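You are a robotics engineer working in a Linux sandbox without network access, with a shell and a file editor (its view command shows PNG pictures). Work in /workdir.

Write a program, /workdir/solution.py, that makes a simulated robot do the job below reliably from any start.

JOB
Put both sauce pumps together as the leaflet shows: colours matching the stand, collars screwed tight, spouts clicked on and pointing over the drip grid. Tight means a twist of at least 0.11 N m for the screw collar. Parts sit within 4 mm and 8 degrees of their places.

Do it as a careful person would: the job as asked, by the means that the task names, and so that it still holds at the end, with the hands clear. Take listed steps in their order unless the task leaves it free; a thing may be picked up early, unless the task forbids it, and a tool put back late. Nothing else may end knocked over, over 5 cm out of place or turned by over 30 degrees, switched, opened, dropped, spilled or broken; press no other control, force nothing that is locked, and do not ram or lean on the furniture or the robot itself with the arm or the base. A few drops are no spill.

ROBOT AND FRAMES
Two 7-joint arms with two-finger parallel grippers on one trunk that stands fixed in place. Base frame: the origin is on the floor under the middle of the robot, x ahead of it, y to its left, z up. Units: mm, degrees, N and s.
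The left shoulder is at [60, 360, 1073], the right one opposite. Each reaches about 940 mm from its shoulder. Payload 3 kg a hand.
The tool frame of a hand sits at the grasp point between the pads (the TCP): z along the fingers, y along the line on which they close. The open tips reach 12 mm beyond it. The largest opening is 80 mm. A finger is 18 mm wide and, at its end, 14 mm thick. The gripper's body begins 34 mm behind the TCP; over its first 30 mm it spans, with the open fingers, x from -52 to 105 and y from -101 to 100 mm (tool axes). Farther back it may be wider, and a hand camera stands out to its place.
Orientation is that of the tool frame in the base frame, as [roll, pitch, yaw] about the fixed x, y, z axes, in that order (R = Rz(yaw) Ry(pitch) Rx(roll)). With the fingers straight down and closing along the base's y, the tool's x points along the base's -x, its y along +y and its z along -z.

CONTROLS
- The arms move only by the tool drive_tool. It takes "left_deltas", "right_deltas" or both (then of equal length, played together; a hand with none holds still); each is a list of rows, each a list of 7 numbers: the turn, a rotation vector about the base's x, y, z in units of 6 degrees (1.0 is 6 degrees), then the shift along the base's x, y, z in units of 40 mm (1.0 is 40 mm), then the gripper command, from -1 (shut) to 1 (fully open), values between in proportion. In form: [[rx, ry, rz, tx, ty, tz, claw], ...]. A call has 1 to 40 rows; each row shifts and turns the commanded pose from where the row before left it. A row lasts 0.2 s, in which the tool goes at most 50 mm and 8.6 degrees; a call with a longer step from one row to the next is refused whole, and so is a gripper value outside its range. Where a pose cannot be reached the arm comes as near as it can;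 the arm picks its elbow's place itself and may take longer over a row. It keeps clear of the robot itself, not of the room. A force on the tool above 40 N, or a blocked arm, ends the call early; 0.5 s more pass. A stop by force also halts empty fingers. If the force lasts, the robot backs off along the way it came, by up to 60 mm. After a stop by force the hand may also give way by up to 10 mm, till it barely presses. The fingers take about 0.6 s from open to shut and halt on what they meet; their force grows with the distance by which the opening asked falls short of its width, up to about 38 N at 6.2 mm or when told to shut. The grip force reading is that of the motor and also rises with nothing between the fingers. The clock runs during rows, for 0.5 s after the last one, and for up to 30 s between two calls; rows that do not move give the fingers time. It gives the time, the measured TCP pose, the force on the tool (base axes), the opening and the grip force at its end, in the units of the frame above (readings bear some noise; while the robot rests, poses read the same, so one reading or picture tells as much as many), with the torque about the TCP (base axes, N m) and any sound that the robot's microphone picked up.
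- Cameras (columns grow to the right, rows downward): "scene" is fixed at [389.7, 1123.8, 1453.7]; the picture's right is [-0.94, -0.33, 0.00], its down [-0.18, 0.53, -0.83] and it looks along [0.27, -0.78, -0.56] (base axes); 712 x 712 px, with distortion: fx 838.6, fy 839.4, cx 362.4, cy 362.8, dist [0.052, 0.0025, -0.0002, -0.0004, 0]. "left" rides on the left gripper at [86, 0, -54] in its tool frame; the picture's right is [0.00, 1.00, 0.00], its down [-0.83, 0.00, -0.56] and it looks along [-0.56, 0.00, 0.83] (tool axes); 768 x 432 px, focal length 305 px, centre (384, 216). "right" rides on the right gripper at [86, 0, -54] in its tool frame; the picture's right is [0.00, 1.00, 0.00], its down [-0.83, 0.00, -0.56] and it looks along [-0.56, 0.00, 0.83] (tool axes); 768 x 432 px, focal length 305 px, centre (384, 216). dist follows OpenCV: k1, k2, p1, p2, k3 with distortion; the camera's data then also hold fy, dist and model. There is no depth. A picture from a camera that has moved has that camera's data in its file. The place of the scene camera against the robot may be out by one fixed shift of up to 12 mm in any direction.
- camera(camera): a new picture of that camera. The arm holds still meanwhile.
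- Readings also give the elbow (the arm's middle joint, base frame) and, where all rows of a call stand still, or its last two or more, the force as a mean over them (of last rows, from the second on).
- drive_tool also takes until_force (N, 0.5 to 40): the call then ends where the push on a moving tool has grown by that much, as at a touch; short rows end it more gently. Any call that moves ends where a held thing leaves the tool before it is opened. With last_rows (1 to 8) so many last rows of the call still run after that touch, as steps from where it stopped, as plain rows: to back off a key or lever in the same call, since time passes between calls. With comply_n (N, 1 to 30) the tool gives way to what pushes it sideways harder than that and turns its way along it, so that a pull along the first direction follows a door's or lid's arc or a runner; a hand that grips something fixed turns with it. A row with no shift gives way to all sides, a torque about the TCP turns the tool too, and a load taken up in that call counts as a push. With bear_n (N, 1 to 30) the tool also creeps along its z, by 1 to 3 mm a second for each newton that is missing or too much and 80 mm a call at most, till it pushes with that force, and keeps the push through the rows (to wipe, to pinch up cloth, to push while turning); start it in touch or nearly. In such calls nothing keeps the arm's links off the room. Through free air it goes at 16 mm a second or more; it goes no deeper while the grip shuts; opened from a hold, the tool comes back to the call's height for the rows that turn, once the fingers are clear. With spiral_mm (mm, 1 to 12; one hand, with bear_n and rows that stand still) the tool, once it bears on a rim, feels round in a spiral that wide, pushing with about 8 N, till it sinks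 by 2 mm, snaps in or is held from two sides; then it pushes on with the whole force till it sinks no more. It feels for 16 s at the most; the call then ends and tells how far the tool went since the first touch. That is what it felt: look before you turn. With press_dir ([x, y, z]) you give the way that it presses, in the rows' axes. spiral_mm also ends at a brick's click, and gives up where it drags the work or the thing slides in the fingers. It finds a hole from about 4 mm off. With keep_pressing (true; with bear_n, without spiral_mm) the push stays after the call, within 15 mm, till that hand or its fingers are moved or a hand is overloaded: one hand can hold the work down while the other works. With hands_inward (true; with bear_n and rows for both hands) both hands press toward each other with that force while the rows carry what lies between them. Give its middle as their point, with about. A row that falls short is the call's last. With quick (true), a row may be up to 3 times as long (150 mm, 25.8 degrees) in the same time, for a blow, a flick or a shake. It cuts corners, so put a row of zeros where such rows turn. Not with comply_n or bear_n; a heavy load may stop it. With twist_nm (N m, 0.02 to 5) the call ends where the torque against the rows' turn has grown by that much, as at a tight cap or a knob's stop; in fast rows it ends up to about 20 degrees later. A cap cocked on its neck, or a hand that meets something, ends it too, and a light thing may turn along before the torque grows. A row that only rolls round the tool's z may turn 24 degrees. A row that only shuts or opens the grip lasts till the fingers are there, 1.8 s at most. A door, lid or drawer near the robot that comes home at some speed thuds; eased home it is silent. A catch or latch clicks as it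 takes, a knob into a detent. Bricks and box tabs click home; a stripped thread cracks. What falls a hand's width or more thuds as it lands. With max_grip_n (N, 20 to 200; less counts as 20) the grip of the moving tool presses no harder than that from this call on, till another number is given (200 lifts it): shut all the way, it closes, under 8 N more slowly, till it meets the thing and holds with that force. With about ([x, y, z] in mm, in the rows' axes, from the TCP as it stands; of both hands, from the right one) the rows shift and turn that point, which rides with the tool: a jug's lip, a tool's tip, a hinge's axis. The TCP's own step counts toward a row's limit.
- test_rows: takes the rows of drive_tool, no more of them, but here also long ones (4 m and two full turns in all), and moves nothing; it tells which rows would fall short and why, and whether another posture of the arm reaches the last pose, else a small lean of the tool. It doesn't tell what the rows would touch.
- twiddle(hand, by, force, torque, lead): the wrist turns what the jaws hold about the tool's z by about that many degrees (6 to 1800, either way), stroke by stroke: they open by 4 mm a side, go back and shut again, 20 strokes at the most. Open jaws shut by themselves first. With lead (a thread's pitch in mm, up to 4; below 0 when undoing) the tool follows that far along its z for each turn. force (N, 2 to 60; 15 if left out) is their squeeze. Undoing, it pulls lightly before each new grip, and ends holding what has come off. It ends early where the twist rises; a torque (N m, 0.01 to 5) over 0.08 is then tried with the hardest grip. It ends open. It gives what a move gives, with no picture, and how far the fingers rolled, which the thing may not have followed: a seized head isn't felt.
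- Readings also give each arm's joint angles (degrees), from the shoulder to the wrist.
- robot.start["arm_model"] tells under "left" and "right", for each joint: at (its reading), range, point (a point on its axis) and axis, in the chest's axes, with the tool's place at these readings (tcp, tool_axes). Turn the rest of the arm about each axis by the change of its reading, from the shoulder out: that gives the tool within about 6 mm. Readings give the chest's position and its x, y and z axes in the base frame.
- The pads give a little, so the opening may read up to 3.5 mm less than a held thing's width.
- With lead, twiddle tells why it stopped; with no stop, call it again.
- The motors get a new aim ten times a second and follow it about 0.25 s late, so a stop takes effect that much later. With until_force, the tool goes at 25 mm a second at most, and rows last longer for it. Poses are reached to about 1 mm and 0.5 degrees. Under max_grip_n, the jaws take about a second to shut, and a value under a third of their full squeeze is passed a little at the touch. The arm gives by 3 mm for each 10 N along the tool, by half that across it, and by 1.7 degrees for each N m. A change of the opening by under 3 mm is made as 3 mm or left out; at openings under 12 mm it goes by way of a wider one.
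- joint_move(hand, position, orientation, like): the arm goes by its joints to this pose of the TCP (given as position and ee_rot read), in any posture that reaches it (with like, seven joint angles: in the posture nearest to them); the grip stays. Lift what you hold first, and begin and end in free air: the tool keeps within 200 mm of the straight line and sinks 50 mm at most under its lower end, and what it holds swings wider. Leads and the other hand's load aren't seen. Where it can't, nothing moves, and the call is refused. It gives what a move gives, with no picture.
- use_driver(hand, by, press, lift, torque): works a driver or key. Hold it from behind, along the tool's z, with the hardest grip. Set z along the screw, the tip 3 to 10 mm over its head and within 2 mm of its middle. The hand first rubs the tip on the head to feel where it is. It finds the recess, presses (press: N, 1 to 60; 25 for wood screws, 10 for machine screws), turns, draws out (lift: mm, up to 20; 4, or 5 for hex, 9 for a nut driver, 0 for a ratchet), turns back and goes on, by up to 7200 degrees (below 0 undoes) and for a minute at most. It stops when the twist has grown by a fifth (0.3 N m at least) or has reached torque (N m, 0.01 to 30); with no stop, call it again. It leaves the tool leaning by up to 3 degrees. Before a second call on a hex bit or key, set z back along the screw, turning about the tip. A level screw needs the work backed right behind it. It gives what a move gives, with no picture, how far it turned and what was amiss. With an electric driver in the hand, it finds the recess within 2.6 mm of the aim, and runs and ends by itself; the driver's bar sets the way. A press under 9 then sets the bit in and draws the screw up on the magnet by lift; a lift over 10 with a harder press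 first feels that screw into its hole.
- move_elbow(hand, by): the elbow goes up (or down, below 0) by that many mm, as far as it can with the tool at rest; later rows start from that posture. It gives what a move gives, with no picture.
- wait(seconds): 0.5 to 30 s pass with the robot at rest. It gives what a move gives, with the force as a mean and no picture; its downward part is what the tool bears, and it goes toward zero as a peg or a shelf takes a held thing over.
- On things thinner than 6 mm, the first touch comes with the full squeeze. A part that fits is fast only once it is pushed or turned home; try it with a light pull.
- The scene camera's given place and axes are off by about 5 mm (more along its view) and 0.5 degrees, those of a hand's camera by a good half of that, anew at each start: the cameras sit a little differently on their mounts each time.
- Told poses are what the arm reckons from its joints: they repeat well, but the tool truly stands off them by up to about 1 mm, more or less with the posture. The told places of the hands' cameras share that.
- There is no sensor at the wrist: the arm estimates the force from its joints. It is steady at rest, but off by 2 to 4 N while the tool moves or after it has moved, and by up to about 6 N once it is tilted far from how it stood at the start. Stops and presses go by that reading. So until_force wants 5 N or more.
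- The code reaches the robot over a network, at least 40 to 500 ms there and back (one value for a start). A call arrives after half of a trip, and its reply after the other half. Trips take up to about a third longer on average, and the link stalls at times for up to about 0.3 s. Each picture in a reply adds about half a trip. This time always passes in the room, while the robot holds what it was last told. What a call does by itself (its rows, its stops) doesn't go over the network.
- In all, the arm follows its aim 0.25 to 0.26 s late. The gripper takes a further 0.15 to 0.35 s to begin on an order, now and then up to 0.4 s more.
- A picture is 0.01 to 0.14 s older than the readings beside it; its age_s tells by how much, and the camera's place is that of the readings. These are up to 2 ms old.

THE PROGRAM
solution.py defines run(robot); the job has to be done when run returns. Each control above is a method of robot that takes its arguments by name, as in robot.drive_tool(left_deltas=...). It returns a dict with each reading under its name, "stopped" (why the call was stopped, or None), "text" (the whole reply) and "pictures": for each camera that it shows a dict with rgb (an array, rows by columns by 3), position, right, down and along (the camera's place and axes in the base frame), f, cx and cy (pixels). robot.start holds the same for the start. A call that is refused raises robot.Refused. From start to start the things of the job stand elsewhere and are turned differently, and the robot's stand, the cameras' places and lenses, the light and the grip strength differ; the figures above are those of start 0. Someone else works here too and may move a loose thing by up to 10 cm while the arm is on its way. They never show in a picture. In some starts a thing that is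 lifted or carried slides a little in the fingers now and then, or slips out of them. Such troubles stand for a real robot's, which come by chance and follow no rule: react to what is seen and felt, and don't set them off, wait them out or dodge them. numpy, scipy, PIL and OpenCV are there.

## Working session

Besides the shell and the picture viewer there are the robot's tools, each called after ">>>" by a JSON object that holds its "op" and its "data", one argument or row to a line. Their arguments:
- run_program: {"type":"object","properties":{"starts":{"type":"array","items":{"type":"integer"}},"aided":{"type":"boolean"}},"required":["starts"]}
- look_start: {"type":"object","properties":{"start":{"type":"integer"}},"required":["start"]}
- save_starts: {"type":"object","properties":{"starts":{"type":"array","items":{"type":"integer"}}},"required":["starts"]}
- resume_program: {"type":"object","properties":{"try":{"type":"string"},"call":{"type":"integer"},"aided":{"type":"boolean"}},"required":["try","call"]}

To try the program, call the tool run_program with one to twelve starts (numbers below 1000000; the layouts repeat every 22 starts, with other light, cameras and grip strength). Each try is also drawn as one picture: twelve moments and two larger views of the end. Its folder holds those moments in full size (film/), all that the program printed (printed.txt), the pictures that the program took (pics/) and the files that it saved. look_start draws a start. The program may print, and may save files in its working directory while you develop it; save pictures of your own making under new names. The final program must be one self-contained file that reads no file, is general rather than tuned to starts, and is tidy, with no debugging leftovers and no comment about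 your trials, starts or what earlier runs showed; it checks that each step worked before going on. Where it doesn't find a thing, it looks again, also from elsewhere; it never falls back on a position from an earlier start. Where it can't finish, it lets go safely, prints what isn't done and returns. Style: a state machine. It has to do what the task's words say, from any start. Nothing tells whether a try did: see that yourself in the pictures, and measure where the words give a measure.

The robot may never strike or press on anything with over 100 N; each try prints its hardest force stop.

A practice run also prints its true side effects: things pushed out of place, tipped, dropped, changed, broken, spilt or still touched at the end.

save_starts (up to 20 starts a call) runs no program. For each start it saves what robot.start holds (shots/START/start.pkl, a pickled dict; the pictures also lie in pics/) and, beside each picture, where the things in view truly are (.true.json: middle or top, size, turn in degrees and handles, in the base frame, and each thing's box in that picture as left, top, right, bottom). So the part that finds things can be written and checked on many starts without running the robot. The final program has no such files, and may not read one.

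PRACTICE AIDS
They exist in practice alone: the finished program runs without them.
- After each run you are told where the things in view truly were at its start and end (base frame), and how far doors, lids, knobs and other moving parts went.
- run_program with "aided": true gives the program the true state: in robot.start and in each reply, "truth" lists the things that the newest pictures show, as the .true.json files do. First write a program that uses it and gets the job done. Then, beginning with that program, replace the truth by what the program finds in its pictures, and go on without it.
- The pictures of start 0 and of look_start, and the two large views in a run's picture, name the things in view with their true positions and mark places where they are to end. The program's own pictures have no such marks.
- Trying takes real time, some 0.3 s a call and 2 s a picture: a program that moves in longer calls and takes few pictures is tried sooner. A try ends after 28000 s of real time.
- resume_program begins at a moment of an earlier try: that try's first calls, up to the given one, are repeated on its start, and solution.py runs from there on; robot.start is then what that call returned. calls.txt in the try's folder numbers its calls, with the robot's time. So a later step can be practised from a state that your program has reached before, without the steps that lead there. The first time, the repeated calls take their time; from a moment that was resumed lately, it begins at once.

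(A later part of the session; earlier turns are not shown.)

```bash
cd /workdir && cat src/e_views.py src/f_finding.py
```

```text
# --------------------------------------------------------------------------
# Pictures, and fitting the things' outlines to them
# --------------------------------------------------------------------------

UNKNOWN, WOOD, TEAL, ORANGE, GREEN, DARK, GREY, LIGHT = range(8)
WOOD_COLOUR, TEAL_COLOUR = np.array([(150, 94, 48), (85, 102, 97)])


def hues(pixels):
    r, g, b = np.moveaxis(pixels + np.float32(4), -1, 0)
    return np.log(r / g), np.log(g / b), g


def classify(rgb):
    """Names each pixel's colour, after balancing the picture on the table and the mats."""
    smooth = cv2.GaussianBlur(rgb.astype(np.float32), (0, 0), 0.8)
    sample = smooth[::4, ::4].reshape(-1, 3)
    red, yellow, level = hues(sample)
    wood = (np.abs(red - 0.47) < 0.12) & (np.abs(yellow - 0.63) < 0.15) & (level > 60)
    teal = (np.abs(red + 0.17) < 0.1) & (np.abs(yellow - 0.05) < 0.1) & (level > 60)
    gains = np.vstack([WOOD_COLOUR / sample[wood], TEAL_COLOUR / sample[teal], np.ones((100, 3))])
    red, yellow, level = hues(smooth * np.median(gains, 0).astype(np.float32))
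    return np.select([(yellow > 0.9) & (red > 0.3) & (level > 22),
                      (red < 0.1) & (yellow - red > 0.5) & (yellow > 0.25) & (level > 25),
                      (red < -0.1) & (level > 75) | (red < -0.15) & (level > 20),
                      level < 42, (red > 0.37) & (yellow > 0.42), level > 122],
                     [ORANGE, GREEN, TEAL, DARK, WOOD, LIGHT], GREY).astype(np.uint8)


def finger_corners(gap):
    """The corners of the convex pieces of both fingers, in the tool's frame."""
    pieces = ([(9.5, 0, 9.5), (9.5, 10, 9.5), (9.5, 0, -9), (11, 16, -9)],
              [(9.5, 5, -8), (11, 16, -8), (12, 12, -36), (12, 30, -26), (12, 30, -36)])
    return [np.array([(front * x, side * (gap / 2 + y), z) for x, y, z in piece for front in (1, -1)])
            for piece in pieces for side in (1, -1)]


class Correction:
    """An error of a camera's told pose, in the camera's own frame."""

    def __init__(self, spread):
        self.pose = Pose()
        self.spread = np.array(spread, float)


class View:
    def __init__(self, picture, mount, camera_in_tool, gap):
        self.told = camera_pose(picture)
        self.tool = self.told @ camera_in_tool.inverse()
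        self.mount, self.gap = mount, gap
        self.drift = Correction([0.5, 0.5, 0.5, 0.05, 0.05, 0.05])
        self.focus = picture["f"]
        self.centre = np.array([picture["cx"], picture["cy"]]) - 0.5
        self.tones = (1000 * cv2.GaussianBlur(np.sqrt(picture["rgb"] + np.float32(4)), (0, 0), 0.7)).astype(np.uint16)
        self.colours = classify(picture["rgb"])
        self.mask_fingers(5)

    @property
    def camera(self):
        return self.told @ self.mount.pose @ self.drift.pose

    def mask_fingers(self, margin):
        self.blind = self.silhouette([self.tool(piece) for piece in finger_corners(self.gap)], margin)
        self.blind[:4] = self.blind[-4:] = self.blind[:, :4] = self.blind[:, -4:] = True

    def pixels(self, local):
        return self.centre + self.focus * local[..., :2] / np.maximum(local[..., 2:], 1)

    def projection(self):
        lens = np.array([(self.focus, 0, self.centre[0]), (0, self.focus, self.centre[1]), (0, 0, 1)])
        back = self.camera.inverse()
        return lens @ np.column_stack([back.R, back.p])

    def project(self, points):
        matrix = self.projection().astype(np.float32)
        scaled = points @ matrix[:, :3].T + matrix[:, 3]
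        return scaled[..., :2] / np.maximum(scaled[..., 2:], 1e-3)

    @staticmethod
    def read(image, pixels):
        column, row = (np.clip(pixels[..., i] + 0.5, 0, image.shape[1 - i] - 1).astype(np.int32) for i in (0, 1))
        return image[row, column]

    def silhouette(self, pieces, margin=0):
        """The pixels covered by convex pieces, each given by its corners."""
        mask = np.zeros(self.colours.shape, np.uint8)
        camera = self.camera
        for piece in pieces:
            local = camera.local(piece)
            front, back = local[local[:, 2] >= 10], local[local[:, 2] < 10, None]
            cuts = front + (back - front) * (front[:, 2:] - 10) / (front[:, 2:] - back[..., 2:])
            if len(front):
                corners = self.pixels(np.vstack([front, cuts.reshape(-1, 3)]))
                cv2.fillConvexPoly(mask, cv2.convexHull(np.rint(4 * corners).astype(np.int32)), 1, shift=2)
        disc = cv2.getStructuringElement(cv2.MORPH_ELLIPSE, (2 * abs(margin) + 1,) * 2)
        return (cv2.dilate if margin >= 0 else cv2.erode)(mask, disc) > 0

    def visible(self, points, others):
        camera = self.camera
        local = camera.local(points)
        seen = (local[:, 2] > 25) & ~self.read(self.blind, self.pixels(local))
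        for other in others:
            if seen.any():
                seen[seen] = ~other.shape.hides(other.pose.local(camera.p), other.pose.local(points[seen]), -0.7)
        return seen

    def find_edges(self, pixels, normals, width):
        """How far along each normal the likeliest edge lies, and its strength."""
        steps = np.arange(-width - 1, width + 1.01, 0.5)
        across_edge = pixels[:, None] + steps[:, None] * normals[:, None]
        along_edge = normals[:, None, ::-1] * (1, -1)
        profiles = sum(cv2.remap(self.tones, (across_edge + k * along_edge).astype(np.float32), None,
                                 cv2.INTER_CUBIC, borderMode=cv2.BORDER_REPLICATE) / 3000.0 for k in (-1.5, 0, 1.5))
        slope = np.linalg.norm(profiles[:, 2:] - profiles[:, :-2], axis=2)
        before, here, after = slope[:, :-2], slope[:, 1:-1], slope[:, 2:]
        steps = steps[2:-2]
        merit = ((here >= before) & (here > after)) * np.minimum(here, 1) * np.exp(-0.5 * (steps / (0.6 * width)) ** 2)
        best = np.arange(len(pixels)), merit.argmax(1)
        curvature = np.minimum(before[best] - 2 * here[best] + after[best], -1e-6)
        offsets = steps[best[1]] + np.clip(0.25 * (before[best] - after[best]) / curvature, -0.5, 0.5)
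        return offsets, here[best] * (merit[best] > 0)

    def match(self, thing, others, width):
        """The thing's visible outline: points, their gradients, pixel offsets to the edges found, weights."""
        camera = self.camera
        middle = camera.local(thing.middle)
        if np.linalg.norm(middle) > 520 + thing.shape.radius / 2 or middle[2] < -thing.shape.radius:
            return None
        samples = thing.shape.outline(thing.pose.local(camera.p))
        points = thing.pose(samples[:, :3])
        seen = self.visible(points, [other for other in others if other is not thing])
        if seen.sum() < 6:
            return None
        local = camera.local(points[seen])
        pixels = self.pixels(local)
        tangents = unit(self.pixels(local + 0.1 * samples[seen, 3:] @ thing.pose.R.T @ camera.R) - pixels)
        normals = tangents[:, ::-1] * (-1, 1)
        offsets, strengths = self.find_edges(pixels, normals, width)
        depth = local[:, 2:]
        gradients = self.focus / depth * np.hstack([normals, -(normals * local[:, :2]).sum(1, keepdims=True) / depth])
        return local, gradients, offsets, np.clip((strengths - 0.1) / 0.4, 0, 1)


def camera_pose(picture):
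    axes = np.stack([picture[name] for name in ("right", "down", "along")], 1)
    return Pose(picture["position"], Rotation.from_matrix(axes).as_matrix())


def nudge(step):
    """The pose of a shift (mm) and a rotation vector (degrees)."""
    return Pose(step[:3], Rotation.from_rotvec(step[3:], degrees=True).as_matrix())


class Freedom:
    """Things that may move as one in a fit, with the spreads of their shift and turn in the given frame."""

    def __init__(self, things, spread, frame=None):
        self.things = things
        self.spread = np.array(spread, float)
        self.frame = frame or Pose(things[0].middle)

    def move(self, step):
        motion = self.frame @ nudge(step) @ self.frame.inverse()
        for thing in self.things:
            thing.pose = motion @ thing.pose


def fit(freedoms, views, others, widths=(5, 3, 2), corrections=()):
    """Moves the things, and corrects the cameras, till the outlines lie on the pictures' edges."""
    unknowns = list(freedoms) + list(corrections)
    columns = {unknown: np.arange(6) + 6 * i for i, unknown in enumerate(unknowns)}
    stiffness = np.concatenate([unknown.spread for unknown in unknowns]) ** -2.0
    total = np.zeros(len(stiffness))
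    for width in widths:
        blocks = []
        for view, freedom in itertools.product(views, freedoms):
            camera = freedom.frame.inverse() @ view.camera
            for found in filter(None, (view.match(thing, others, width) for thing in freedom.things)):
                local, gradients, offsets, weights = found
                pull = gradients @ camera.R.T
                rows = [pull, np.radians(np.cross(camera(local), pull))]
                used = [columns[freedom]]
                for correction in (c for c in (view.mount, view.drift) if c in columns):
                    rows += [-gradients, -np.radians(np.cross(local, gradients))]
                    used.append(columns[correction])
                blocks.append((np.hstack(rows), np.concatenate(used), offsets, weights))
        step = np.zeros(len(stiffness))
        for softness in np.geomspace(width, max(width / 4, 0.5), 4):
            system, right = np.diag(stiffness), -stiffness * total
            for rows, used, offsets, weights in blocks:
                trust = 0.5 * weights / (1 + ((offsets - rows @ step[used]) / softness) ** 2)
                system[np.ix_(used, used)] += rows.T * trust @ rows
                right[used] += rows.T @ (trust * offsets)
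            step = np.linalg.solve(system, right)
        total += step
        for freedom in freedoms:
            freedom.move(step[columns[freedom]])
        for correction in corrections:
            correction.pose = correction.pose @ nudge(step[columns[correction]])


def edge_support(thing, views, others):
    """The share of the thing's visible outline that lies on an edge (None if it is out of sight)."""
    found = list(filter(None, (view.match(thing, others, 3) for view in views)))
    if not found:
        return None
    hits = np.concatenate([weights * np.exp(-0.5 * offsets ** 2) for _, _, offsets, weights in found])
    return float(hits.sum() / (len(hits) + 8))


# --------------------------------------------------------------------------
# Finding things by their colours
# --------------------------------------------------------------------------

RANDOM = np.random.default_rng(0)
GOOD_SUPPORT, POOR_LIKENESS = 0.78, 0.15
LEVEL = (8, 8, 0.01, 0.001, 0.001, 4)


def paint(wood=-1.0, teal=-1.0, orange=-0.7, green=-0.7, dark=-0.3, grey=-0.3, light=-0.3):
    """How much each colour speaks for a thing."""
    return np.array([0, wood, teal, orange, green, dark, grey, light], np.float32)


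CHROME = paint(wood=-0.6, teal=-0.6, dark=0.7, grey=0.8, light=1.6)
STEEL = paint(dark=0.6, grey=1, light=0.6)
WHITE = paint(grey=0.4, light=1, dark=-0.6)
BLACK = paint(dark=1, grey=0.6, orange=0, light=0)
YELLOW = paint(orange=1, grey=0, light=0, dark=0)


def outline_probes(shape, count, where):
    """Random points of the shape's possible outlines, and the outward directions there."""
    eyes = 500 * unit(RANDOM.normal(size=(8, 3)))
    points = np.vstack([solid.edges(shape.step) for solid in shape.outlined]
                       + [solid.limbs(eye, shape.step) for solid in shape.outlined for eye in eyes])[:, :3]
    points = points[(shape.distance(points) > -0.5) & (where(*points.T) if where else True)]
    points = RANDOM.permutation(points)[:count]
    slopes = [shape.distance(points + 2 * axis) - shape.distance(points - 2 * axis) for axis in np.eye(3)]
    return points, unit(np.transpose(slopes))


def resting_rotations(count, loose):
    """Random rotations: upright ones and, for a loose thing, also leaning, lying and tumbled ones."""
    angles = RANDOM.uniform(-180, 180, (count, 3))
    tilts = [np.zeros(count), RANDOM.normal(0, 15, count), RANDOM.normal(82, 10, count), angles[:, 1]]
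    angles[:, 1] = np.choose(RANDOM.choice(4, count, p=(0.15, 0.2, 0.45, 0.2)) * loose, tilts)
    return Rotation.from_euler("zyz", angles, degrees=True).as_matrix()


class Look:
    """Probe points in and around a shape, each with a vote for every colour seen there."""

    def __init__(self, shape, patches, rim, levels, count=60, loose=True):
        self.shape, self.levels, self.loose = shape, levels, loose
        self.votes = patches[0][0]
        groups = []
        for colours, weight, where in patches:
            points, outward = outline_probes(shape, count, where)
            groups += [(points - rim * outward, colours, weight),
                       (points + rim * outward, -np.clip(colours, 0, 1), 0.6 * weight)]
        self.bulk = groups[0][0].mean(0)
        self.probes = np.vstack([points for points, _, _ in groups]) - self.bulk
        self.table = np.vstack([np.tile(colours, (len(points), 1)) for points, colours, _ in groups])
        self.weights = np.concatenate([np.full(len(points), weight / len(points)) for points, _, weight in groups])

    def likeness(self, places, rotations, pictures):
        """How well each pose of the bulk agrees with the pictures (pairs of a view and its open colours)."""
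        points = placed(self.probes, places, rotations).astype(np.float32)
        total, count = np.zeros(points.shape[:2]), np.full(points.shape[:2], 0.5)
        for view, colours in pictures:
            seen = view.read(colours, view.project(points))
            total += self.table[np.arange(len(self.table)), seen]
            count += seen != UNKNOWN
        return (total / count) @ self.weights


class Thing:
    def __init__(self, shape, pose):
        self.shape, self.pose = shape, pose
        self.support = self.likeness = 0.0

    def merit(self):
        return self.support + 0.5 * self.likeness

    @property
    def middle(self):
        return self.pose(self.shape.middle)

    def pieces(self):
        return [self.pose(solid.corners) for solid in self.shape.solids]


class Relief:
    """The height of what lies on the table, as a map seen from above."""
    CORNER, SIZE, CELL = np.array([300, -900]), (550, 1000), 2

    def __init__(self, things, under=None):
        self.heights = np.full(self.SIZE, TABLE, np.float32) if under is None else under.heights.copy()
        for thing in things:
            for solid in thing.shape.solids:
                self.add(thing.pose, solid)

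    def cells(self, points):
        return np.clip(np.rint((points[..., :2] - self.CORNER) / self.CELL), 0, np.array(self.SIZE) - 1).astype(int)

    def add(self, pose, solid):
        cells = self.cells(pose(solid.corners))
        window = tuple(slice(low, high + 1) for low, high in zip(cells.min(0), cells.max(0)))
        normals = solid.normals @ pose.R.T
        places = np.moveaxis(np.mgrid[window], 0, -1) * self.CELL + self.CORNER - pose.p[:2]
        rise = np.where(np.abs(normals[:, 2]) < 1e-4, 1e-4, normals[:, 2])
        levels = pose.p[2] + (solid.offsets - places @ normals[:, :2].T) / rise
        top, bottom = levels[..., rise > 0].min(-1), levels[..., rise < 0].max(-1)
        np.maximum(self.heights[window], np.where(top > bottom, top, 0), out=self.heights[window], casting="unsafe")

    def widened(self, margin):
        wide, cells = Relief([], self), round(margin / self.CELL)
        for form, passes in ((cv2.MORPH_RECT, cells // 2), (cv2.MORPH_CROSS, cells - cells // 2)):
            wide.heights = cv2.dilate(wide.heights, cv2.getStructuringElement(form, (3, 3)), iterations=passes)
        return wide

    def under(self, points):
        cells = self.cells(points)
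        return self.heights[cells[..., 0], cells[..., 1]]

    def clearance(self, points):
        """How far each set of points lies above the relief at the least."""
        return (points[..., 2] - self.under(points)).min(-1)


def plan_view(pictures, votes, level, corner, size, cell):
    """The mean vote of the colours seen through each cell of a level plane."""
    total, count = np.full(size, -1.0), np.ones(size)
    grid = np.array([(0, cell, corner[0]), (cell, 0, corner[1]), (0, 0, level), (0, 0, 1)], float)
    rows, columns = np.ogrid[:size[0], :size[1]]
    for view, colours in pictures:
        mapping = view.projection() @ grid
        seen = cv2.warpPerspective(colours, mapping, size[::-1], flags=cv2.INTER_NEAREST | cv2.WARP_INVERSE_MAP)
        seen[mapping[2, 0] * columns + mapping[2, 1] * rows + mapping[2, 2] < 20] = UNKNOWN
        total += votes[seen]
        count += seen != UNKNOWN
    return total / count


def likely_places(look, pictures, low, high, count):
    """The places within the bounds where the most of the thing's colour gathers."""
    cell = 2 if look.shape.radius < 50 else 4
    size = tuple(int(n) for n in (high - low) / cell)
    width = np.ptp(look.shape.corners, axis=0)[:2].min() / cell
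    votes = np.max([ndimage.gaussian_filter(plan_view(pictures, look.votes, level, low, size, cell), width / 3)
                    for level in look.levels], 0)
    peaks = np.argwhere((votes == ndimage.maximum_filter(votes, int(width + 20 / cell))) & (votes > -0.4))
    return low + cell * peaks[np.argsort(-votes[tuple(peaks.T)])[:count]]


def ball_blob(pictures, middle):
    """Where near the given middle a ball mirrors the room (its rim mirrors the ground), and how plainly."""
    cell, half, reach = 0.5, 48, 16
    votes = plan_view(pictures, paint(wood=-0.4, dark=0.7, grey=1, light=1), middle[2] + 1.4,
                      middle[:2] - half * cell, (2 * half + 1,) * 2, cell)
    blobs = ndimage.gaussian_filter(votes, 4 / cell) - ndimage.gaussian_filter(votes, 8 / cell)
    blobs = blobs[half - reach:half + reach + 1, half - reach:half + reach + 1]
    offset = np.array(np.unravel_index(blobs.argmax(), blobs.shape)) - reach
    return middle + cell * np.append(offset, 0), blobs.max() * (np.abs(offset).max() < reach)


def climb(rate, places, rotations, shift, spread, climbers=8, rounds=18):
    """Improves the best of many poses by random steps of shrinking size."""
    merits = rate(places, rotations)
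    best = np.argsort(-merits)[:climbers]
    places, rotations, merits = places[best], rotations[best], merits[best]
    for size in np.geomspace(1, 0.2, rounds):
        steps = size * RANDOM.normal(size=(16 * climbers, 6)) * (RANDOM.random((16 * climbers, 6)) < 0.6)
        turned = Rotation.from_rotvec(steps[:, 3:] * spread, degrees=True).as_matrix() @ np.tile(rotations, (16, 1, 1))
        moved = np.tile(places, (16, 1)) + steps[:, :3] * shift
        tried = rate(moved, turned)
        best = tried.reshape(16, -1).argmax(0) * climbers + np.arange(climbers)
        better = tried[best] > merits
        places[better], rotations[better], merits[better] = (v[best][better] for v in (moved, turned, tried))
    order = np.argsort(-merits)
    return places[order], rotations[order], merits[order]


def poses_near(look, place, pictures, ground):
    """The distinct poses, resting on the ground near the place, that agree best with the colours."""
    shape, loose = look.shape, look.loose
    corners = shape.corners - look.bulk

    def height(places, rotations):
        return ground.clearance(placed(corners, places, rotations))

    def rate(places, rotations):
        return (look.likeness(places, rotations, pictures)
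                - 0.01 * np.maximum(np.abs(height(places, rotations)) - 3, 0))

    rotations = resting_rotations(700, loose)
    places = np.append(place, 0) + RANDOM.normal(0, 0.2 * shape.radius, (len(rotations), 3))
    places[:, 2] -= height(places, rotations)
    found = climb(rate, places, rotations, (0.08 * shape.radius + 1) * np.array([1, 1, loose]),
                  np.array([9, 9, 14] if loose else [0, 0, 6]))
    poses = []
    for place, rotation, merit in zip(*found):
        pose = Pose(place - rotation @ look.bulk, rotation)
        if merit > found[2][0] - 0.2 and all(mismatch(shape, pose, other) > 3 for other in poses):
            poses.append(pose)
    return poses[:4]


def mismatch(shape, pose, other):
    """How far a shape at one pose stands out of itself at another."""
    return shape.distance(other.local(pose(shape.corners))).max()


def open_colours(views, explained, table=None):
    """Pairs of a view and its colours, without the fingers, the explained things and what lies off the table."""
    pictures = []
    for view in views:
        closed = view.blind | view.silhouette([piece for thing in explained for piece in thing.pieces()], 3)
        if table is not None:
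            closed |= ~view.silhouette([table], -3)
        pictures.append((view, np.where(closed, UNKNOWN, view.colours).astype(np.uint8)))
    return pictures


def nearest_pictures(pictures, point, count=9):
    ranges = [np.linalg.norm(view.camera.p - point) + 1000 * view.read(view.blind, view.project(point))
              for view, _ in pictures]
    return [pictures[i] for i in np.argsort(ranges)[:count] if ranges[i] < 900]


def likeness_of(look, pose, pictures):
    return float(look.likeness(pose(look.bulk)[None], pose.R[None], pictures)[0])


def twins(look, thing, pictures):
    """The likeliest of the poses that differ from the thing's by quarter turns, and the upright one."""
    bulk, rotation = thing.pose(look.bulk), thing.pose.R
    if not look.loose:
        return [thing.pose.turned(turn(Z, 180), thing.middle)]
    rotations = rotation @ Rotation.create_group("O").as_matrix()
    likeness = look.likeness(np.tile(bulk, (len(rotations), 1)), rotations, pictures)
    chosen = [*rotations[np.argsort(-likeness)[:5]], align(thing.pose.axis + 1e-3 * X, Z) @ rotation]
    return [Pose(bulk - rotation @ look.bulk, rotation) for rotation in chosen]


def recognise(look, place, pictures, known, ground):
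    """The thing near the place whose colours and outline agree best with the pictures."""
    pictures = nearest_pictures(pictures, np.append(place, MAT + 20))
    views = [view for view, _ in pictures]
    spread = np.array([5, 5, 3, 8, 8, 8] if look.loose else LEVEL)
    widths = (9, 6, 4, 3, 2) if look.shape.radius > 50 else (5, 3, 2, 2)

    def fitted(pose):
        thing = Thing(look.shape, pose)
        fit([Freedom([thing], spread)], views, known, widths)
        thing.support = edge_support(thing, views, known) or 0
        thing.likeness = likeness_of(look, thing.pose, pictures)
        return thing

    poses = poses_near(look, place, pictures, ground)
    best = max(map(fitted, poses), key=Thing.merit)
    if best.support < GOOD_SUPPORT and best.likeness > POOR_LIKENESS:
        best = max(best, *map(fitted, twins(look, best, pictures)), key=Thing.merit)
    for _ in range(6 * look.loose):
        if best.support > GOOD_SUPPORT or best.likeness < POOR_LIKENESS:
            break
        shaken = Pose(best.middle) @ nudge(RANDOM.normal(size=6) * np.minimum(spread, (3, 3, 2, 8, 8, 8)))
        best = max(best, fitted(shaken @ Pose(-best.middle) @ best.pose), key=Thing.merit)
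    return best


def largest_patch(pictures, votes, threshold, bridge):
    """The convex outline of the largest patch of the given colours at the table's height."""
    low, cell = np.array([400, -700]), 4
    mask = ndimage.binary_opening(plan_view(pictures, votes, TABLE, low, (250, 450), cell) > threshold, iterations=3)
    patches, _ = ndimage.label(ndimage.binary_dilation(mask, iterations=bridge // cell))
    cells = np.argwhere(mask & (patches == np.bincount(patches[mask], minlength=1).argmax()))
    if not len(cells):
        return None
    hull = low + cell * cv2.approxPolyDP(cv2.convexHull(cells.astype(np.int32)), 1.5, True)[:, 0]
    return np.column_stack([hull, np.full(len(hull), TABLE)])


def find_table(pictures):
    return largest_patch(pictures, paint(wood=1, teal=1, dark=-1, grey=-1, light=-1), 0.15, 32)


def find_leaflet(pictures):
    """The leaflet's lower edge is the long side of the white patch that faces the robot."""
    outline = largest_patch(pictures, paint(light=1, grey=1, dark=0, orange=0), 0.3, 4)
    if outline is None:
        return None
    sides = np.roll(outline, -1, 0) - outline
    front = np.argmin(sides[:, 1])
    pose = Pose(outline[front] + sides[front] / 2, turn(Z, heading(sides[front])))
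    leaflet = Thing(LEAFLET, pose @ Pose(-LEAFLET.corners[:, 1].min() * Y))
    fit([Freedom([leaflet], LEVEL)], [view for view, _ in pictures], [], (12, 8, 5, 3))
    return leaflet


def find_rack(pictures, look, place):
    """The rack at the place: either of the mirror images, any way round."""
    pictures = nearest_pictures(pictures, np.append(place, MAT))
    views = [view for view, _ in pictures]
    pose = poses_near(look, place, pictures, Relief([]))[0]
    racks = [Thing(shape, pose @ Pose(rotation=turn(Z, angle))) for shape in RACKS for angle in (0, 90, 180, 270)]
    for rack in racks:
        fit([Freedom([rack], LEVEL)], views, [], (12, 8, 5, 3))
        rack.support = edge_support(rack, views, []) or 0
    return max(racks, key=Thing.merit)
```

```bash
cd /workdir && cat src/g_kinds.py src/h_planning.py
```

```text
# --------------------------------------------------------------------------
# The gripper's bulk, and how each kind of part is held, rested and fitted
# --------------------------------------------------------------------------

def grid(*spans):
    return np.array(list(itertools.product(*spans)), float)


WIDE_OPEN = 80.0
FINGER = np.array([(x, y, z) for x in (-9, 0, 9) for y, z in (
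    (0, 12.4), (7, 12.4), (14, 12.4), (0, 2), (15, 2), (0, -9), (16, -9), (8, -20), (26, -20), (12, -32), (30, -30))])
PALM = np.vstack([grid((-20, -7, 7, 20), np.linspace(-102, 102, 13), [-34]),
                  grid(np.linspace(-20, 20, 9), [0], [-34]),
                  grid((-32, 32), np.linspace(-102, 102, 13), (-50, -70, -92, -115)),
                  grid((-52, -40), (-16, 0, 16), (-44, -64, -84)),
                  grid((70, 90, 108), (-13, 0, 13), (-45, -65, -85)),
                  grid((-25, 25), (-92, -65, 65, 92), (-125, -160)),
                  *[circle(z * Z, Z, 46, 24)[:, :3] for z in (-130, -160, -190, -220)]])
LINK_UNDERSIDE = np.vstack([-60 * Z, circle(-48 * Z, Z, 35, 20)[:, :3]])


def finger_points(gaps):
    finger = FINGER + np.asarray(gaps, float)[..., None, None] / 2 * Y
    return np.concatenate([finger, finger * (1, -1, 1)], -2)


def tip_depth(tilt):
    """How far the fingertips reach under the TCP when the tool leans by so many degrees."""
    return 12.4 * abs(np.cos(np.radians(tilt))) + 9 * abs(np.sin(np.radians(tilt)))


Grip = collections.namedtuple("Grip", "pose width slack cost")


def grips(width, spins, tilts, spot, slack, cost=0.0, rolls=(0,)):
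    """Grips that lean either way from a part's axis, and still hold if they are made higher by the slack.

    For each tilt, spot gives the TCP's offset from the axis toward the hand, and its height."""
    found = []
    for spin, tilt, side, roll in itertools.product(spins, tilts, (1, -1), rolls):
        aside, height = spot(tilt)
        if side > 0 or tilt or aside:
            pose = Pose((side * aside, 0, height), turn(X, roll) @ turn(Y, side * tilt) @ DOWN)
            found.append(Grip(Pose(rotation=turn(Z, spin)) @ pose, width, slack, cost))
    return found


def rod_grips(width, spins, tilts, height, axis_height, cost):
    """Grips on a thin rod that lies on the table, with the fingertips just clear of the table."""
    return grips(width, spins, tilts, lambda tilt: (tip_depth(90 - tilt) + 0.6 - axis_height, height(tilt)),
                 min(axis_height - 3.5, 4), cost)


JAR_GRIPS = [grip for width, spin, half, cost in ((56, 90, 35, 0), (70, 0, 28, 0.4)) for grip in (
    grips(width, [spin], (0, 10, 20, 30), lambda tilt: (0, 74), 6, cost)
    + grips(width, [spin], (30, 37, 45), lambda tilt: (0.35 * half, 78), 4, cost + 0.2)
    + grips(width, [spin], (37, 45, 52, 60, 68, 75, 82), lambda tilt: (half - 11, 80), 2, cost + 0.6)
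    + grips(width, [spin], (52, 60, 68, 75, 82), lambda tilt: (half - 4, 81), 2, cost + 2))]
BARREL_GRIPS = (grips(26, range(0, 180, 10), range(0, 91, 15), lambda tilt: (0, 89.5 + tip_depth(tilt)), 4)
                + grips(26.4, (-20, -10, 0, 10, 20, 75, 90, 105), range(60, 136, 15), lambda tilt: (3, 46), 6, 0.2)
                + rod_grips(9, (-6, 0, 6, 90), (82, 90, 97, 105, 120, 135), lambda tilt: 15, 8.5, 1)
                + rod_grips(9, (-6, 0, 6, 90), (82, 90, 97, 105, 120, 135), lambda tilt: 6, 6.5, 1.5)
                + grips(70, [0], range(45, 136, 15), lambda tilt: (16, 83), 8, 1)
                + grips(56, [90], range(45, 136, 15), lambda tilt: (22, 83), 8, 1))
BALL_GRIPS = (grips(14, [0], (0, 10, 20, 30, 45), lambda tilt: (0, 0.6 + tip_depth(tilt)), 3)
              + [grip for aside in (-5.5, 0, 5.5) for grip in grips(
                  14, [0], (5, 12, 20, 30, 45)[:3 if aside < 0 else 5], lambda tilt: (aside, 0.6 + tip_depth(tilt)),
                  3, 1, (-4, 0, 4))])
SPRING_GRIPS = (grips(15.2, [0], (0, 10, 20, 30, 45), lambda tilt: (0, 17 + tip_depth(tilt)), 6)
                + rod_grips(15.2, [0], (30, 45, 60, 75, 90), lambda tilt: 15 + tip_depth(tilt), 7.6, 0.3))
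PLUNGER_GRIPS = (grips(9.7, [0], (0, 10, 20, 30, 45), lambda tilt: (0, 52), 10)
                 + rod_grips(9.7, [0], (45, 60, 75, 90), lambda tilt: 48, 5.8, 0.3)
                 + rod_grips(16.6, [0], (60, 75, 90, 105, 120, 135), lambda tilt: 8, 8.3, 0.5))
COLLAR_GRIPS = (grips(36.6, [0], (0, 7, 15, 30), lambda tilt: (0, 5 + tip_depth(tilt)), 5)
                + grips(36.6, [0], (15, 30, 45, 60), lambda tilt: (0, 1.5 + tip_depth(tilt)), 5, 0.3)
                + grips(36.6, [0], (120, 135, 150, 180), lambda tilt: (0, 17.2 - tip_depth(tilt)), 5, 0.3))
SPOUT_GRIPS = (grips(28, (-120, -105, -90, -75, -60, 60, 75, 90, 105, 120), (0, 10, 20, 30, 45),
                     lambda tilt: (0, 2 + tip_depth(tilt)), 10)
               + grips(28, (-9, 9, 171, 189), (40, 45, 52, 60), lambda tilt: (8, 3), 3, 1)
               + grips(28, (-9, 9, 171, 189), (120, 135), lambda tilt: (9, 0), 3, 1))


class Kind:
    """A kind of part. The heights over the table are those at which its foot meets the pump, is let go, and ends."""

    def __init__(self, name, look, ways, period, heights, rests=(np.eye(3),), hidden=False, reversible=False):
        self.name, self.look, self.shape, self.period = name, look, look.shape, period
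        self.entry, self.release, self.home = heights
        self.rests, self.hidden = rests, hidden
        self.grips = [grip for grip in ways
                      if self.shape.distance(grip.pose(np.vstack([finger_points(grip.width + 4), PALM]))).min() > 0.6]
        self.symmetries = [Pose(rotation=turn(Z, angle)) for angle in range(0, 360, period or 10)]
        if reversible:
            self.symmetries += [pose.turned(turn(X, 180), self.shape.middle) for pose in self.symmetries]
        self.swivels = range(0, 360 if period == 360 else 1, 45)

    @property
    def step(self):
        return [self in step for step in LEAFLET_STEPS].index(True)


def jar_kind(name, colours):
    return Kind(name, Look(JAR, [(colours, 1, None)], 3.5, [MAT + 42], 80), JAR_GRIPS, 180, (50, 8, 8))


def spout_kind(name, colours):
    look = Look(SPOUT, [(colours, 0.6, lambda x, y, z: y > -14), (colours, 0.4, lambda x, y, z: y < -18)],
                2, [MAT, MAT + 8], 30)
    return Kind(name, look, SPOUT_GRIPS, 360, (167.5, 158.3, 157),
                [np.eye(3), turn(X, 9) @ turn(Y, 90), turn(X, 9) @ turn(Y, -90)])


JARS = jar_kind("sesame oil jar", YELLOW), jar_kind("soy sauce jar", BLACK)
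BARRELS = Kind("barrel", Look(BARREL, [(WHITE, 0.7, lambda x, y, z: z > 70), (WHITE, 0.3, lambda x, y, z: z < 70)],
                              2.5, [MAT + 24, MAT + 78], 40),
               BARREL_GRIPS, 180, (23.6, 20, 20), [turn(Y, 73.3), turn(X, 68.7)])
BALLS = Kind("ball", Look(BALL, [(CHROME, 1, None)], 2.5, [TABLE + 7, MAT + 7], 30),
             BALL_GRIPS, 0, (126.5, 126.5, 57), hidden=True)
SPRINGS = Kind("spring", Look(SPRING, [(CHROME, 1, None)], 2, [MAT, MAT + 12]),
               SPRING_GRIPS, 0, (126, 112, 71), [np.eye(3), turn(Y, -90)], hidden=True, reversible=True)
PLUNGERS = Kind("plunger", Look(PLUNGER, [(paint(green=1, dark=0), 0.7, lambda x, y, z: z < 16),
                                          (CHROME, 0.3, lambda x, y, z: z > 18)], 2, [MAT, MAT + 8], 30),
                PLUNGER_GRIPS, 0, (126, 104.3, 104.3), [np.eye(3), turn(Y, -94.3)])
COLLARS = Kind("collar", Look(COLLAR, [(STEEL, 1, None)], 2.5, [MAT, MAT + 8]),
               COLLAR_GRIPS, 0, (167.5, 121.5, 112), [np.eye(3), turn(Y, -90)])
SPOUTS = spout_kind("sesame oil spout", YELLOW), spout_kind("soy sauce spout", BLACK)
LEAFLET_STEPS = [JARS, (BARRELS,) * 2, (BALLS,) * 2, (SPRINGS,) * 2, (PLUNGERS,) * 2, (COLLARS,) * 2, SPOUTS]
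SEARCH_ORDER = [*JARS, BARRELS, *SPOUTS, COLLARS, PLUNGERS, SPRINGS, BALLS]

RACK_LOOK = Look(RACKS[0], [(paint(teal=1, dark=0, grey=0, light=0, orange=0, green=0), 1, None)], 8, [MAT], 100, False)
STAND_LOOK = Look(STAND, [(STEEL, 0.85, lambda x, y, z: (z > 44) & (y > -18) | (y < -32)),
                          (YELLOW, 0.15, lambda x, y, z: (z > 47) & (y < -21) & (x < -12) & (x > -80))],
                  4, [TABLE + 48], 80, False)


# --------------------------------------------------------------------------
# Planning grips, stopovers and viewpoints
# --------------------------------------------------------------------------

CRUISE = TABLE + 125
STOPOVER_COST = 4.0
SPOUT_GRIP_HEIGHT = 15


class Setback(Exception):
    """A step did not work out and has to be tried again."""


class Refusal(Setback):
    """The robot refused an order, and nothing moved."""


class Surroundings:
    """What stands in the arms' way, as reliefs widened by several margins."""

    def __init__(self, things):
        relief = Relief(things)
        self.reliefs = {margin: relief.widened(margin) for margin in (0, 2, 6, 14, 30)}

    def room(self, points, places, rotations, margin):
        return self.reliefs[margin].clearance(placed(points, places, rotations))

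    def lift(self, places, rotations, gaps):
        """How far each tool pose must rise for the gripper to be clear."""
        return np.maximum(np.maximum(0.6 - self.room(finger_points(gaps), places, rotations, 2),
                                     2 - self.room(PALM, places, rotations, 6)), 0)

    def lifted(self, tool, gap):
        return tool.shifted(self.lift(tool.p[None], tool.R[None], gap)[0] * Z)

    def arm_room(self, hand, joints):
        elbow, wrist, hinge, _, _ = forward(hand, joints)
        links = [wrist + 35 * hinge, wrist - 35 * hinge] + [wrist + share * (elbow - wrist) for share in (0.2, 0.4)]
        return self.reliefs[30].clearance(np.concatenate([link[:, None] + LINK_UNDERSIDE for link in links], 1))

    def strain(self, hand, places, rotations, rise):
        """The strain of coming down on each tool pose from so far above (infinite if the arm can't)."""
        low, strain = postures(hand, places, rotations)
        high, more = postures(hand, places + rise * Z, rotations)
        awkward = (np.abs(high - low).max(1) > 45) | (self.arm_room(hand, low) < 8)
        return np.where(awkward, np.inf, (strain + more) / 2)

    def path_room(self, hand, start, end, points):
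        """The least clearance of the arm, and of points that ride on the tool, on a move by the joints."""
        joints = np.linspace(start, end, 25)
        _, _, _, places, rotations = forward(hand, joints)
        return min(self.room(points, places, rotations, 30).min(), self.arm_room(hand, joints).min())


def hover_rise(kind, pose):
    """How far above this pose a part travels."""
    return max(CRUISE - pose(kind.shape.corners)[:, 2].min(), kind.entry - kind.release + 50)


class Holds:
    """All ways to hold a part at one pose: each grip in each of its symmetric variants, by either hand."""

    def __init__(self, kind, ways, pose, surroundings, shunned=()):
        self.pose, self.variants = pose, len(kind.symmetries)
        upmost = Pose(rotation=turn(Z, 0 if kind.period else heading(Z @ pose.R)))
        turned = [pose @ upmost @ symmetry for symmetry in kind.symmetries]
        spots, frames = np.array([way.pose.p for way in ways]), np.array([way.pose.R for way in ways])
        self.places = np.stack([each(spots) for each in turned], 1).reshape(-1, 3)
        self.rotations = np.stack([each.R @ frames for each in turned], 1).reshape(-1, 3, 3)
        self.openings, self.slacks = np.repeat([(way.width, way.slack) for way in ways], self.variants, 0).T * 1.0
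        self.costs = np.full((len(HANDS), len(self.places)), np.inf)
        chosen = np.flatnonzero((np.abs(self.rotations[:, 2, 1]) < 0.52) & (self.rotations[:, 2, 2] < 0.05))
        for part in np.array_split(chosen, len(chosen) // 300 + 1):
            self.rate(part, surroundings, hover_rise(kind, pose))
        for hand, rotation in shunned:
            self.costs[HANDS.index(hand)] += 3 * (np.einsum("nij,ij->n", self.rotations, rotation) > 2.8)
        self.best = self.costs.reshape(len(HANDS), len(ways), -1).min(2)

    def rate(self, chosen, surroundings, rise):
        places, rotations, widths = self.places[chosen], self.rotations[chosen], self.openings[chosen]
        narrow, wide = widths + 7, np.minimum(widths + 15, WIDE_OPEN)
        lifts = surroundings.lift(places, rotations, narrow)
        places = places + lifts[:, None] * Z
        tight = surroundings.room(finger_points(wide), places, rotations, 6) < 0.3
        self.openings[chosen] = np.where(tight, narrow, wide)
        costs = (tight + lifts / self.slacks[chosen] + np.clip(1 - surroundings.room(PALM, places, rotations, 14) / 8, 0, 1)
                 + 10 * rotations[:, 2, 1] ** 2 + 0.6 * (1 + rotations[:, 2, 2]))
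        free = lifts <= self.slacks[chosen]
        for row, hand in zip(self.costs, HANDS):
            row[chosen[free]] = costs[free] + 0.5 * surroundings.strain(hand, places[free], rotations[free], rise)

    def cost(self, hand):
        return self.best[HANDS.index(hand)].min()

    def choice(self, hand, way=0):
        """The tool's pose and the opening for the grip's best variant."""
        first = way * self.variants
        index = first + self.costs[HANDS.index(hand), first:first + self.variants].argmin()
        return Pose(self.places[index], self.rotations[index]), self.openings[index]


def stopovers(kind, surroundings, table):
    """Poses in which the part can rest on flat, free ground that both hands reach."""
    relief, shape = surroundings.reliefs[0], kind.shape
    inside = cv2.fillConvexPoly(np.zeros(relief.SIZE, np.uint8), relief.cells(table)[:, ::-1].astype(np.int32), 1)
    room = Relief([])
    room.heights = relief.CELL * np.minimum(
        sum(ndimage.distance_transform_edt(np.abs(relief.heights - level) < 0.5) for level in (TABLE, MAT)),
        ndimage.distance_transform_edt(inside) - 12)
    spots = grid(*(np.arange(table[:, i].min(), table[:, i].max(), 6) for i in (0, 1)), [0])
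    reach = np.max([np.linalg.norm((spots - shoulder)[:, :2], axis=1) for shoulder in SHOULDERS.values()], 0)
    merits = np.minimum(room.under(spots), shape.radius + 20) - 0.15 * np.maximum(reach - 700, 0)
    merits[room.under(spots) < 15] = -np.inf
    outline = np.vstack([shape.corners, shape.edges[:, :3]]) - shape.middle
    outline = np.vstack([outline, outline / 2])
    poses = []
    for _ in range(8):
        spot = spots[merits.argmax()]
        merits[np.linalg.norm(spots - spot, axis=1) < 45] = -np.inf
        for rest in kind.rests:
            for yaw in range(0, (kind.period or 1) if rest[2, 2] == 1 else 360, 30):
                rotation = turn(Z, yaw) @ rest
                points = spot + outline @ rotation.T
                if room.under(points).min() > 6:
                    middle = spot + (relief.under(spot) - points[:, 2].min()) * Z
                    poses.append(Pose(middle - rotation @ shape.middle, rotation))
    return poses


Transfer = collections.namedtuple("Transfer", "cost part hand grip tool opening stopover")


def fitting_cost(grip):
    """Parts are best fitted with the tool upright and, if it leans, with the camera on top."""
    return 2.5 * (1 + grip.pose.R[2, 2]) + max(-grip.pose.R[2, 0], 0)


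def seatings(kind, ways, goal, surroundings, shunned=()):
    """The holds at the goal; a spout may also go on pointing elsewhere, at the cost of turning it afterwards."""
    found = [Holds(kind, ways, goal @ Pose(rotation=turn(Z, yaw)), surroundings, shunned) for yaw in kind.swivels]
    for holds in found[1:]:
        holds.best += STOPOVER_COST
    return found


def plan_transfer(part, now, goal, later, table, shunned, fitting):
    """The first leg of the cheapest way to bring a part to its goal. Unless it is due for fitting, it stops over."""
    kind = part.kind
    own = np.array([grip.cost for grip in kind.grips])
    start = Holds(kind, kind.grips, part.pose, now, shunned)
    onward = np.min([holds.best for holds in seatings(kind, kind.grips, goal, later)], 0)
    onward += [fitting_cost(grip) for grip in kind.grips]
    options, stops = [onward + (0 if fitting else np.inf)], []
    if (start.best + own + options[0]).min() > STOPOVER_COST + 0.5 and np.isfinite(start.best.min()):
        stops = stopovers(kind, later, table)
    if stops:
        costs = np.array([Holds(kind, kind.grips, stop, later).best for stop in stops])
        for _ in range(3):
            through = costs + STOPOVER_COST + (costs + own + onward).min((1, 2))[:, None, None]
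            onward = np.minimum(through.min(0), onward)
        options += list(through)
    totals = start.best + own + np.array(options)
    option, hand, way = np.unravel_index(totals.argmin(), totals.shape)
    return Transfer(totals.min(), part, HANDS[hand], kind.grips[way], *start.choice(HANDS[hand], way),
                    ([None] + stops)[option])


def nearest_hand(point):
    return min(HANDS, key=lambda hand: np.linalg.norm(point - SHOULDERS[hand]))


def upright_tool(hand, place):
    """The reachable tool pose at the place that points down the most nearly."""
    outward = unit((place - SHOULDERS[hand]) * (1, 1, 0))
    for lean in range(15):
        tool = Pose(place, turn(np.cross(outward, Z), lean) @ turn(Z, heading(outward)) @ DOWN)
        if all(posture(hand, tool.shifted(4 * outward - back * tool.axis)) is not None for back in (0, 55)):
            return tool
    raise Setback("the pump stands out of reach")


def turning_grip(hand, spout, degrees):
    """The tool pose across a fitted spout's head from which the wrist can turn it by so many degrees."""
    tool = upright_tool(hand, spout(SPOUT_GRIP_HEIGHT * Z))
    rolls = [wrap(heading(tool.R[:, 0]) - heading(spout.R[:, 0]) + side) for side in (90, -90)]
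    return tool @ Pose(rotation=turn(Z, min(rolls, key=lambda roll: abs(roll - degrees / 2))))


def viewpoints(arm, target, distance, count, surroundings, overhead=False):
    """Tool poses from which the hand's camera sees the target from different sides, or from straight above."""
    spins, tilts = grid(range(0, 360, 15), (15, 25, 35) if overhead else (-10, 0, 10, 20, 30)).T
    rotations = turns(2, np.radians(spins)) @ turns(1, np.radians(tilts)) @ DOWN
    sights = -Z if overhead else rotations @ arm.camera_in_tool.axis
    places = target - distance * sights - rotations @ arm.camera_in_tool.p
    joints, costs = postures(arm.hand, places, rotations)
    costs[surroundings.room(np.vstack([finger_points(WIDE_OPEN), PALM]), places, rotations, 14) < 8] = np.inf
    costs += np.abs(joints - arm.joints).max(1) / 120 + (tilts / 25) ** 2 * (not overhead)
    poses = []
    while len(poses) < count and np.isfinite(costs.min()):
        best = costs.argmin()
        poses.append(Pose(places[best], rotations[best]))
        costs[np.abs(wrap(spins - spins[best])) < 70] = np.inf
    return poses
```

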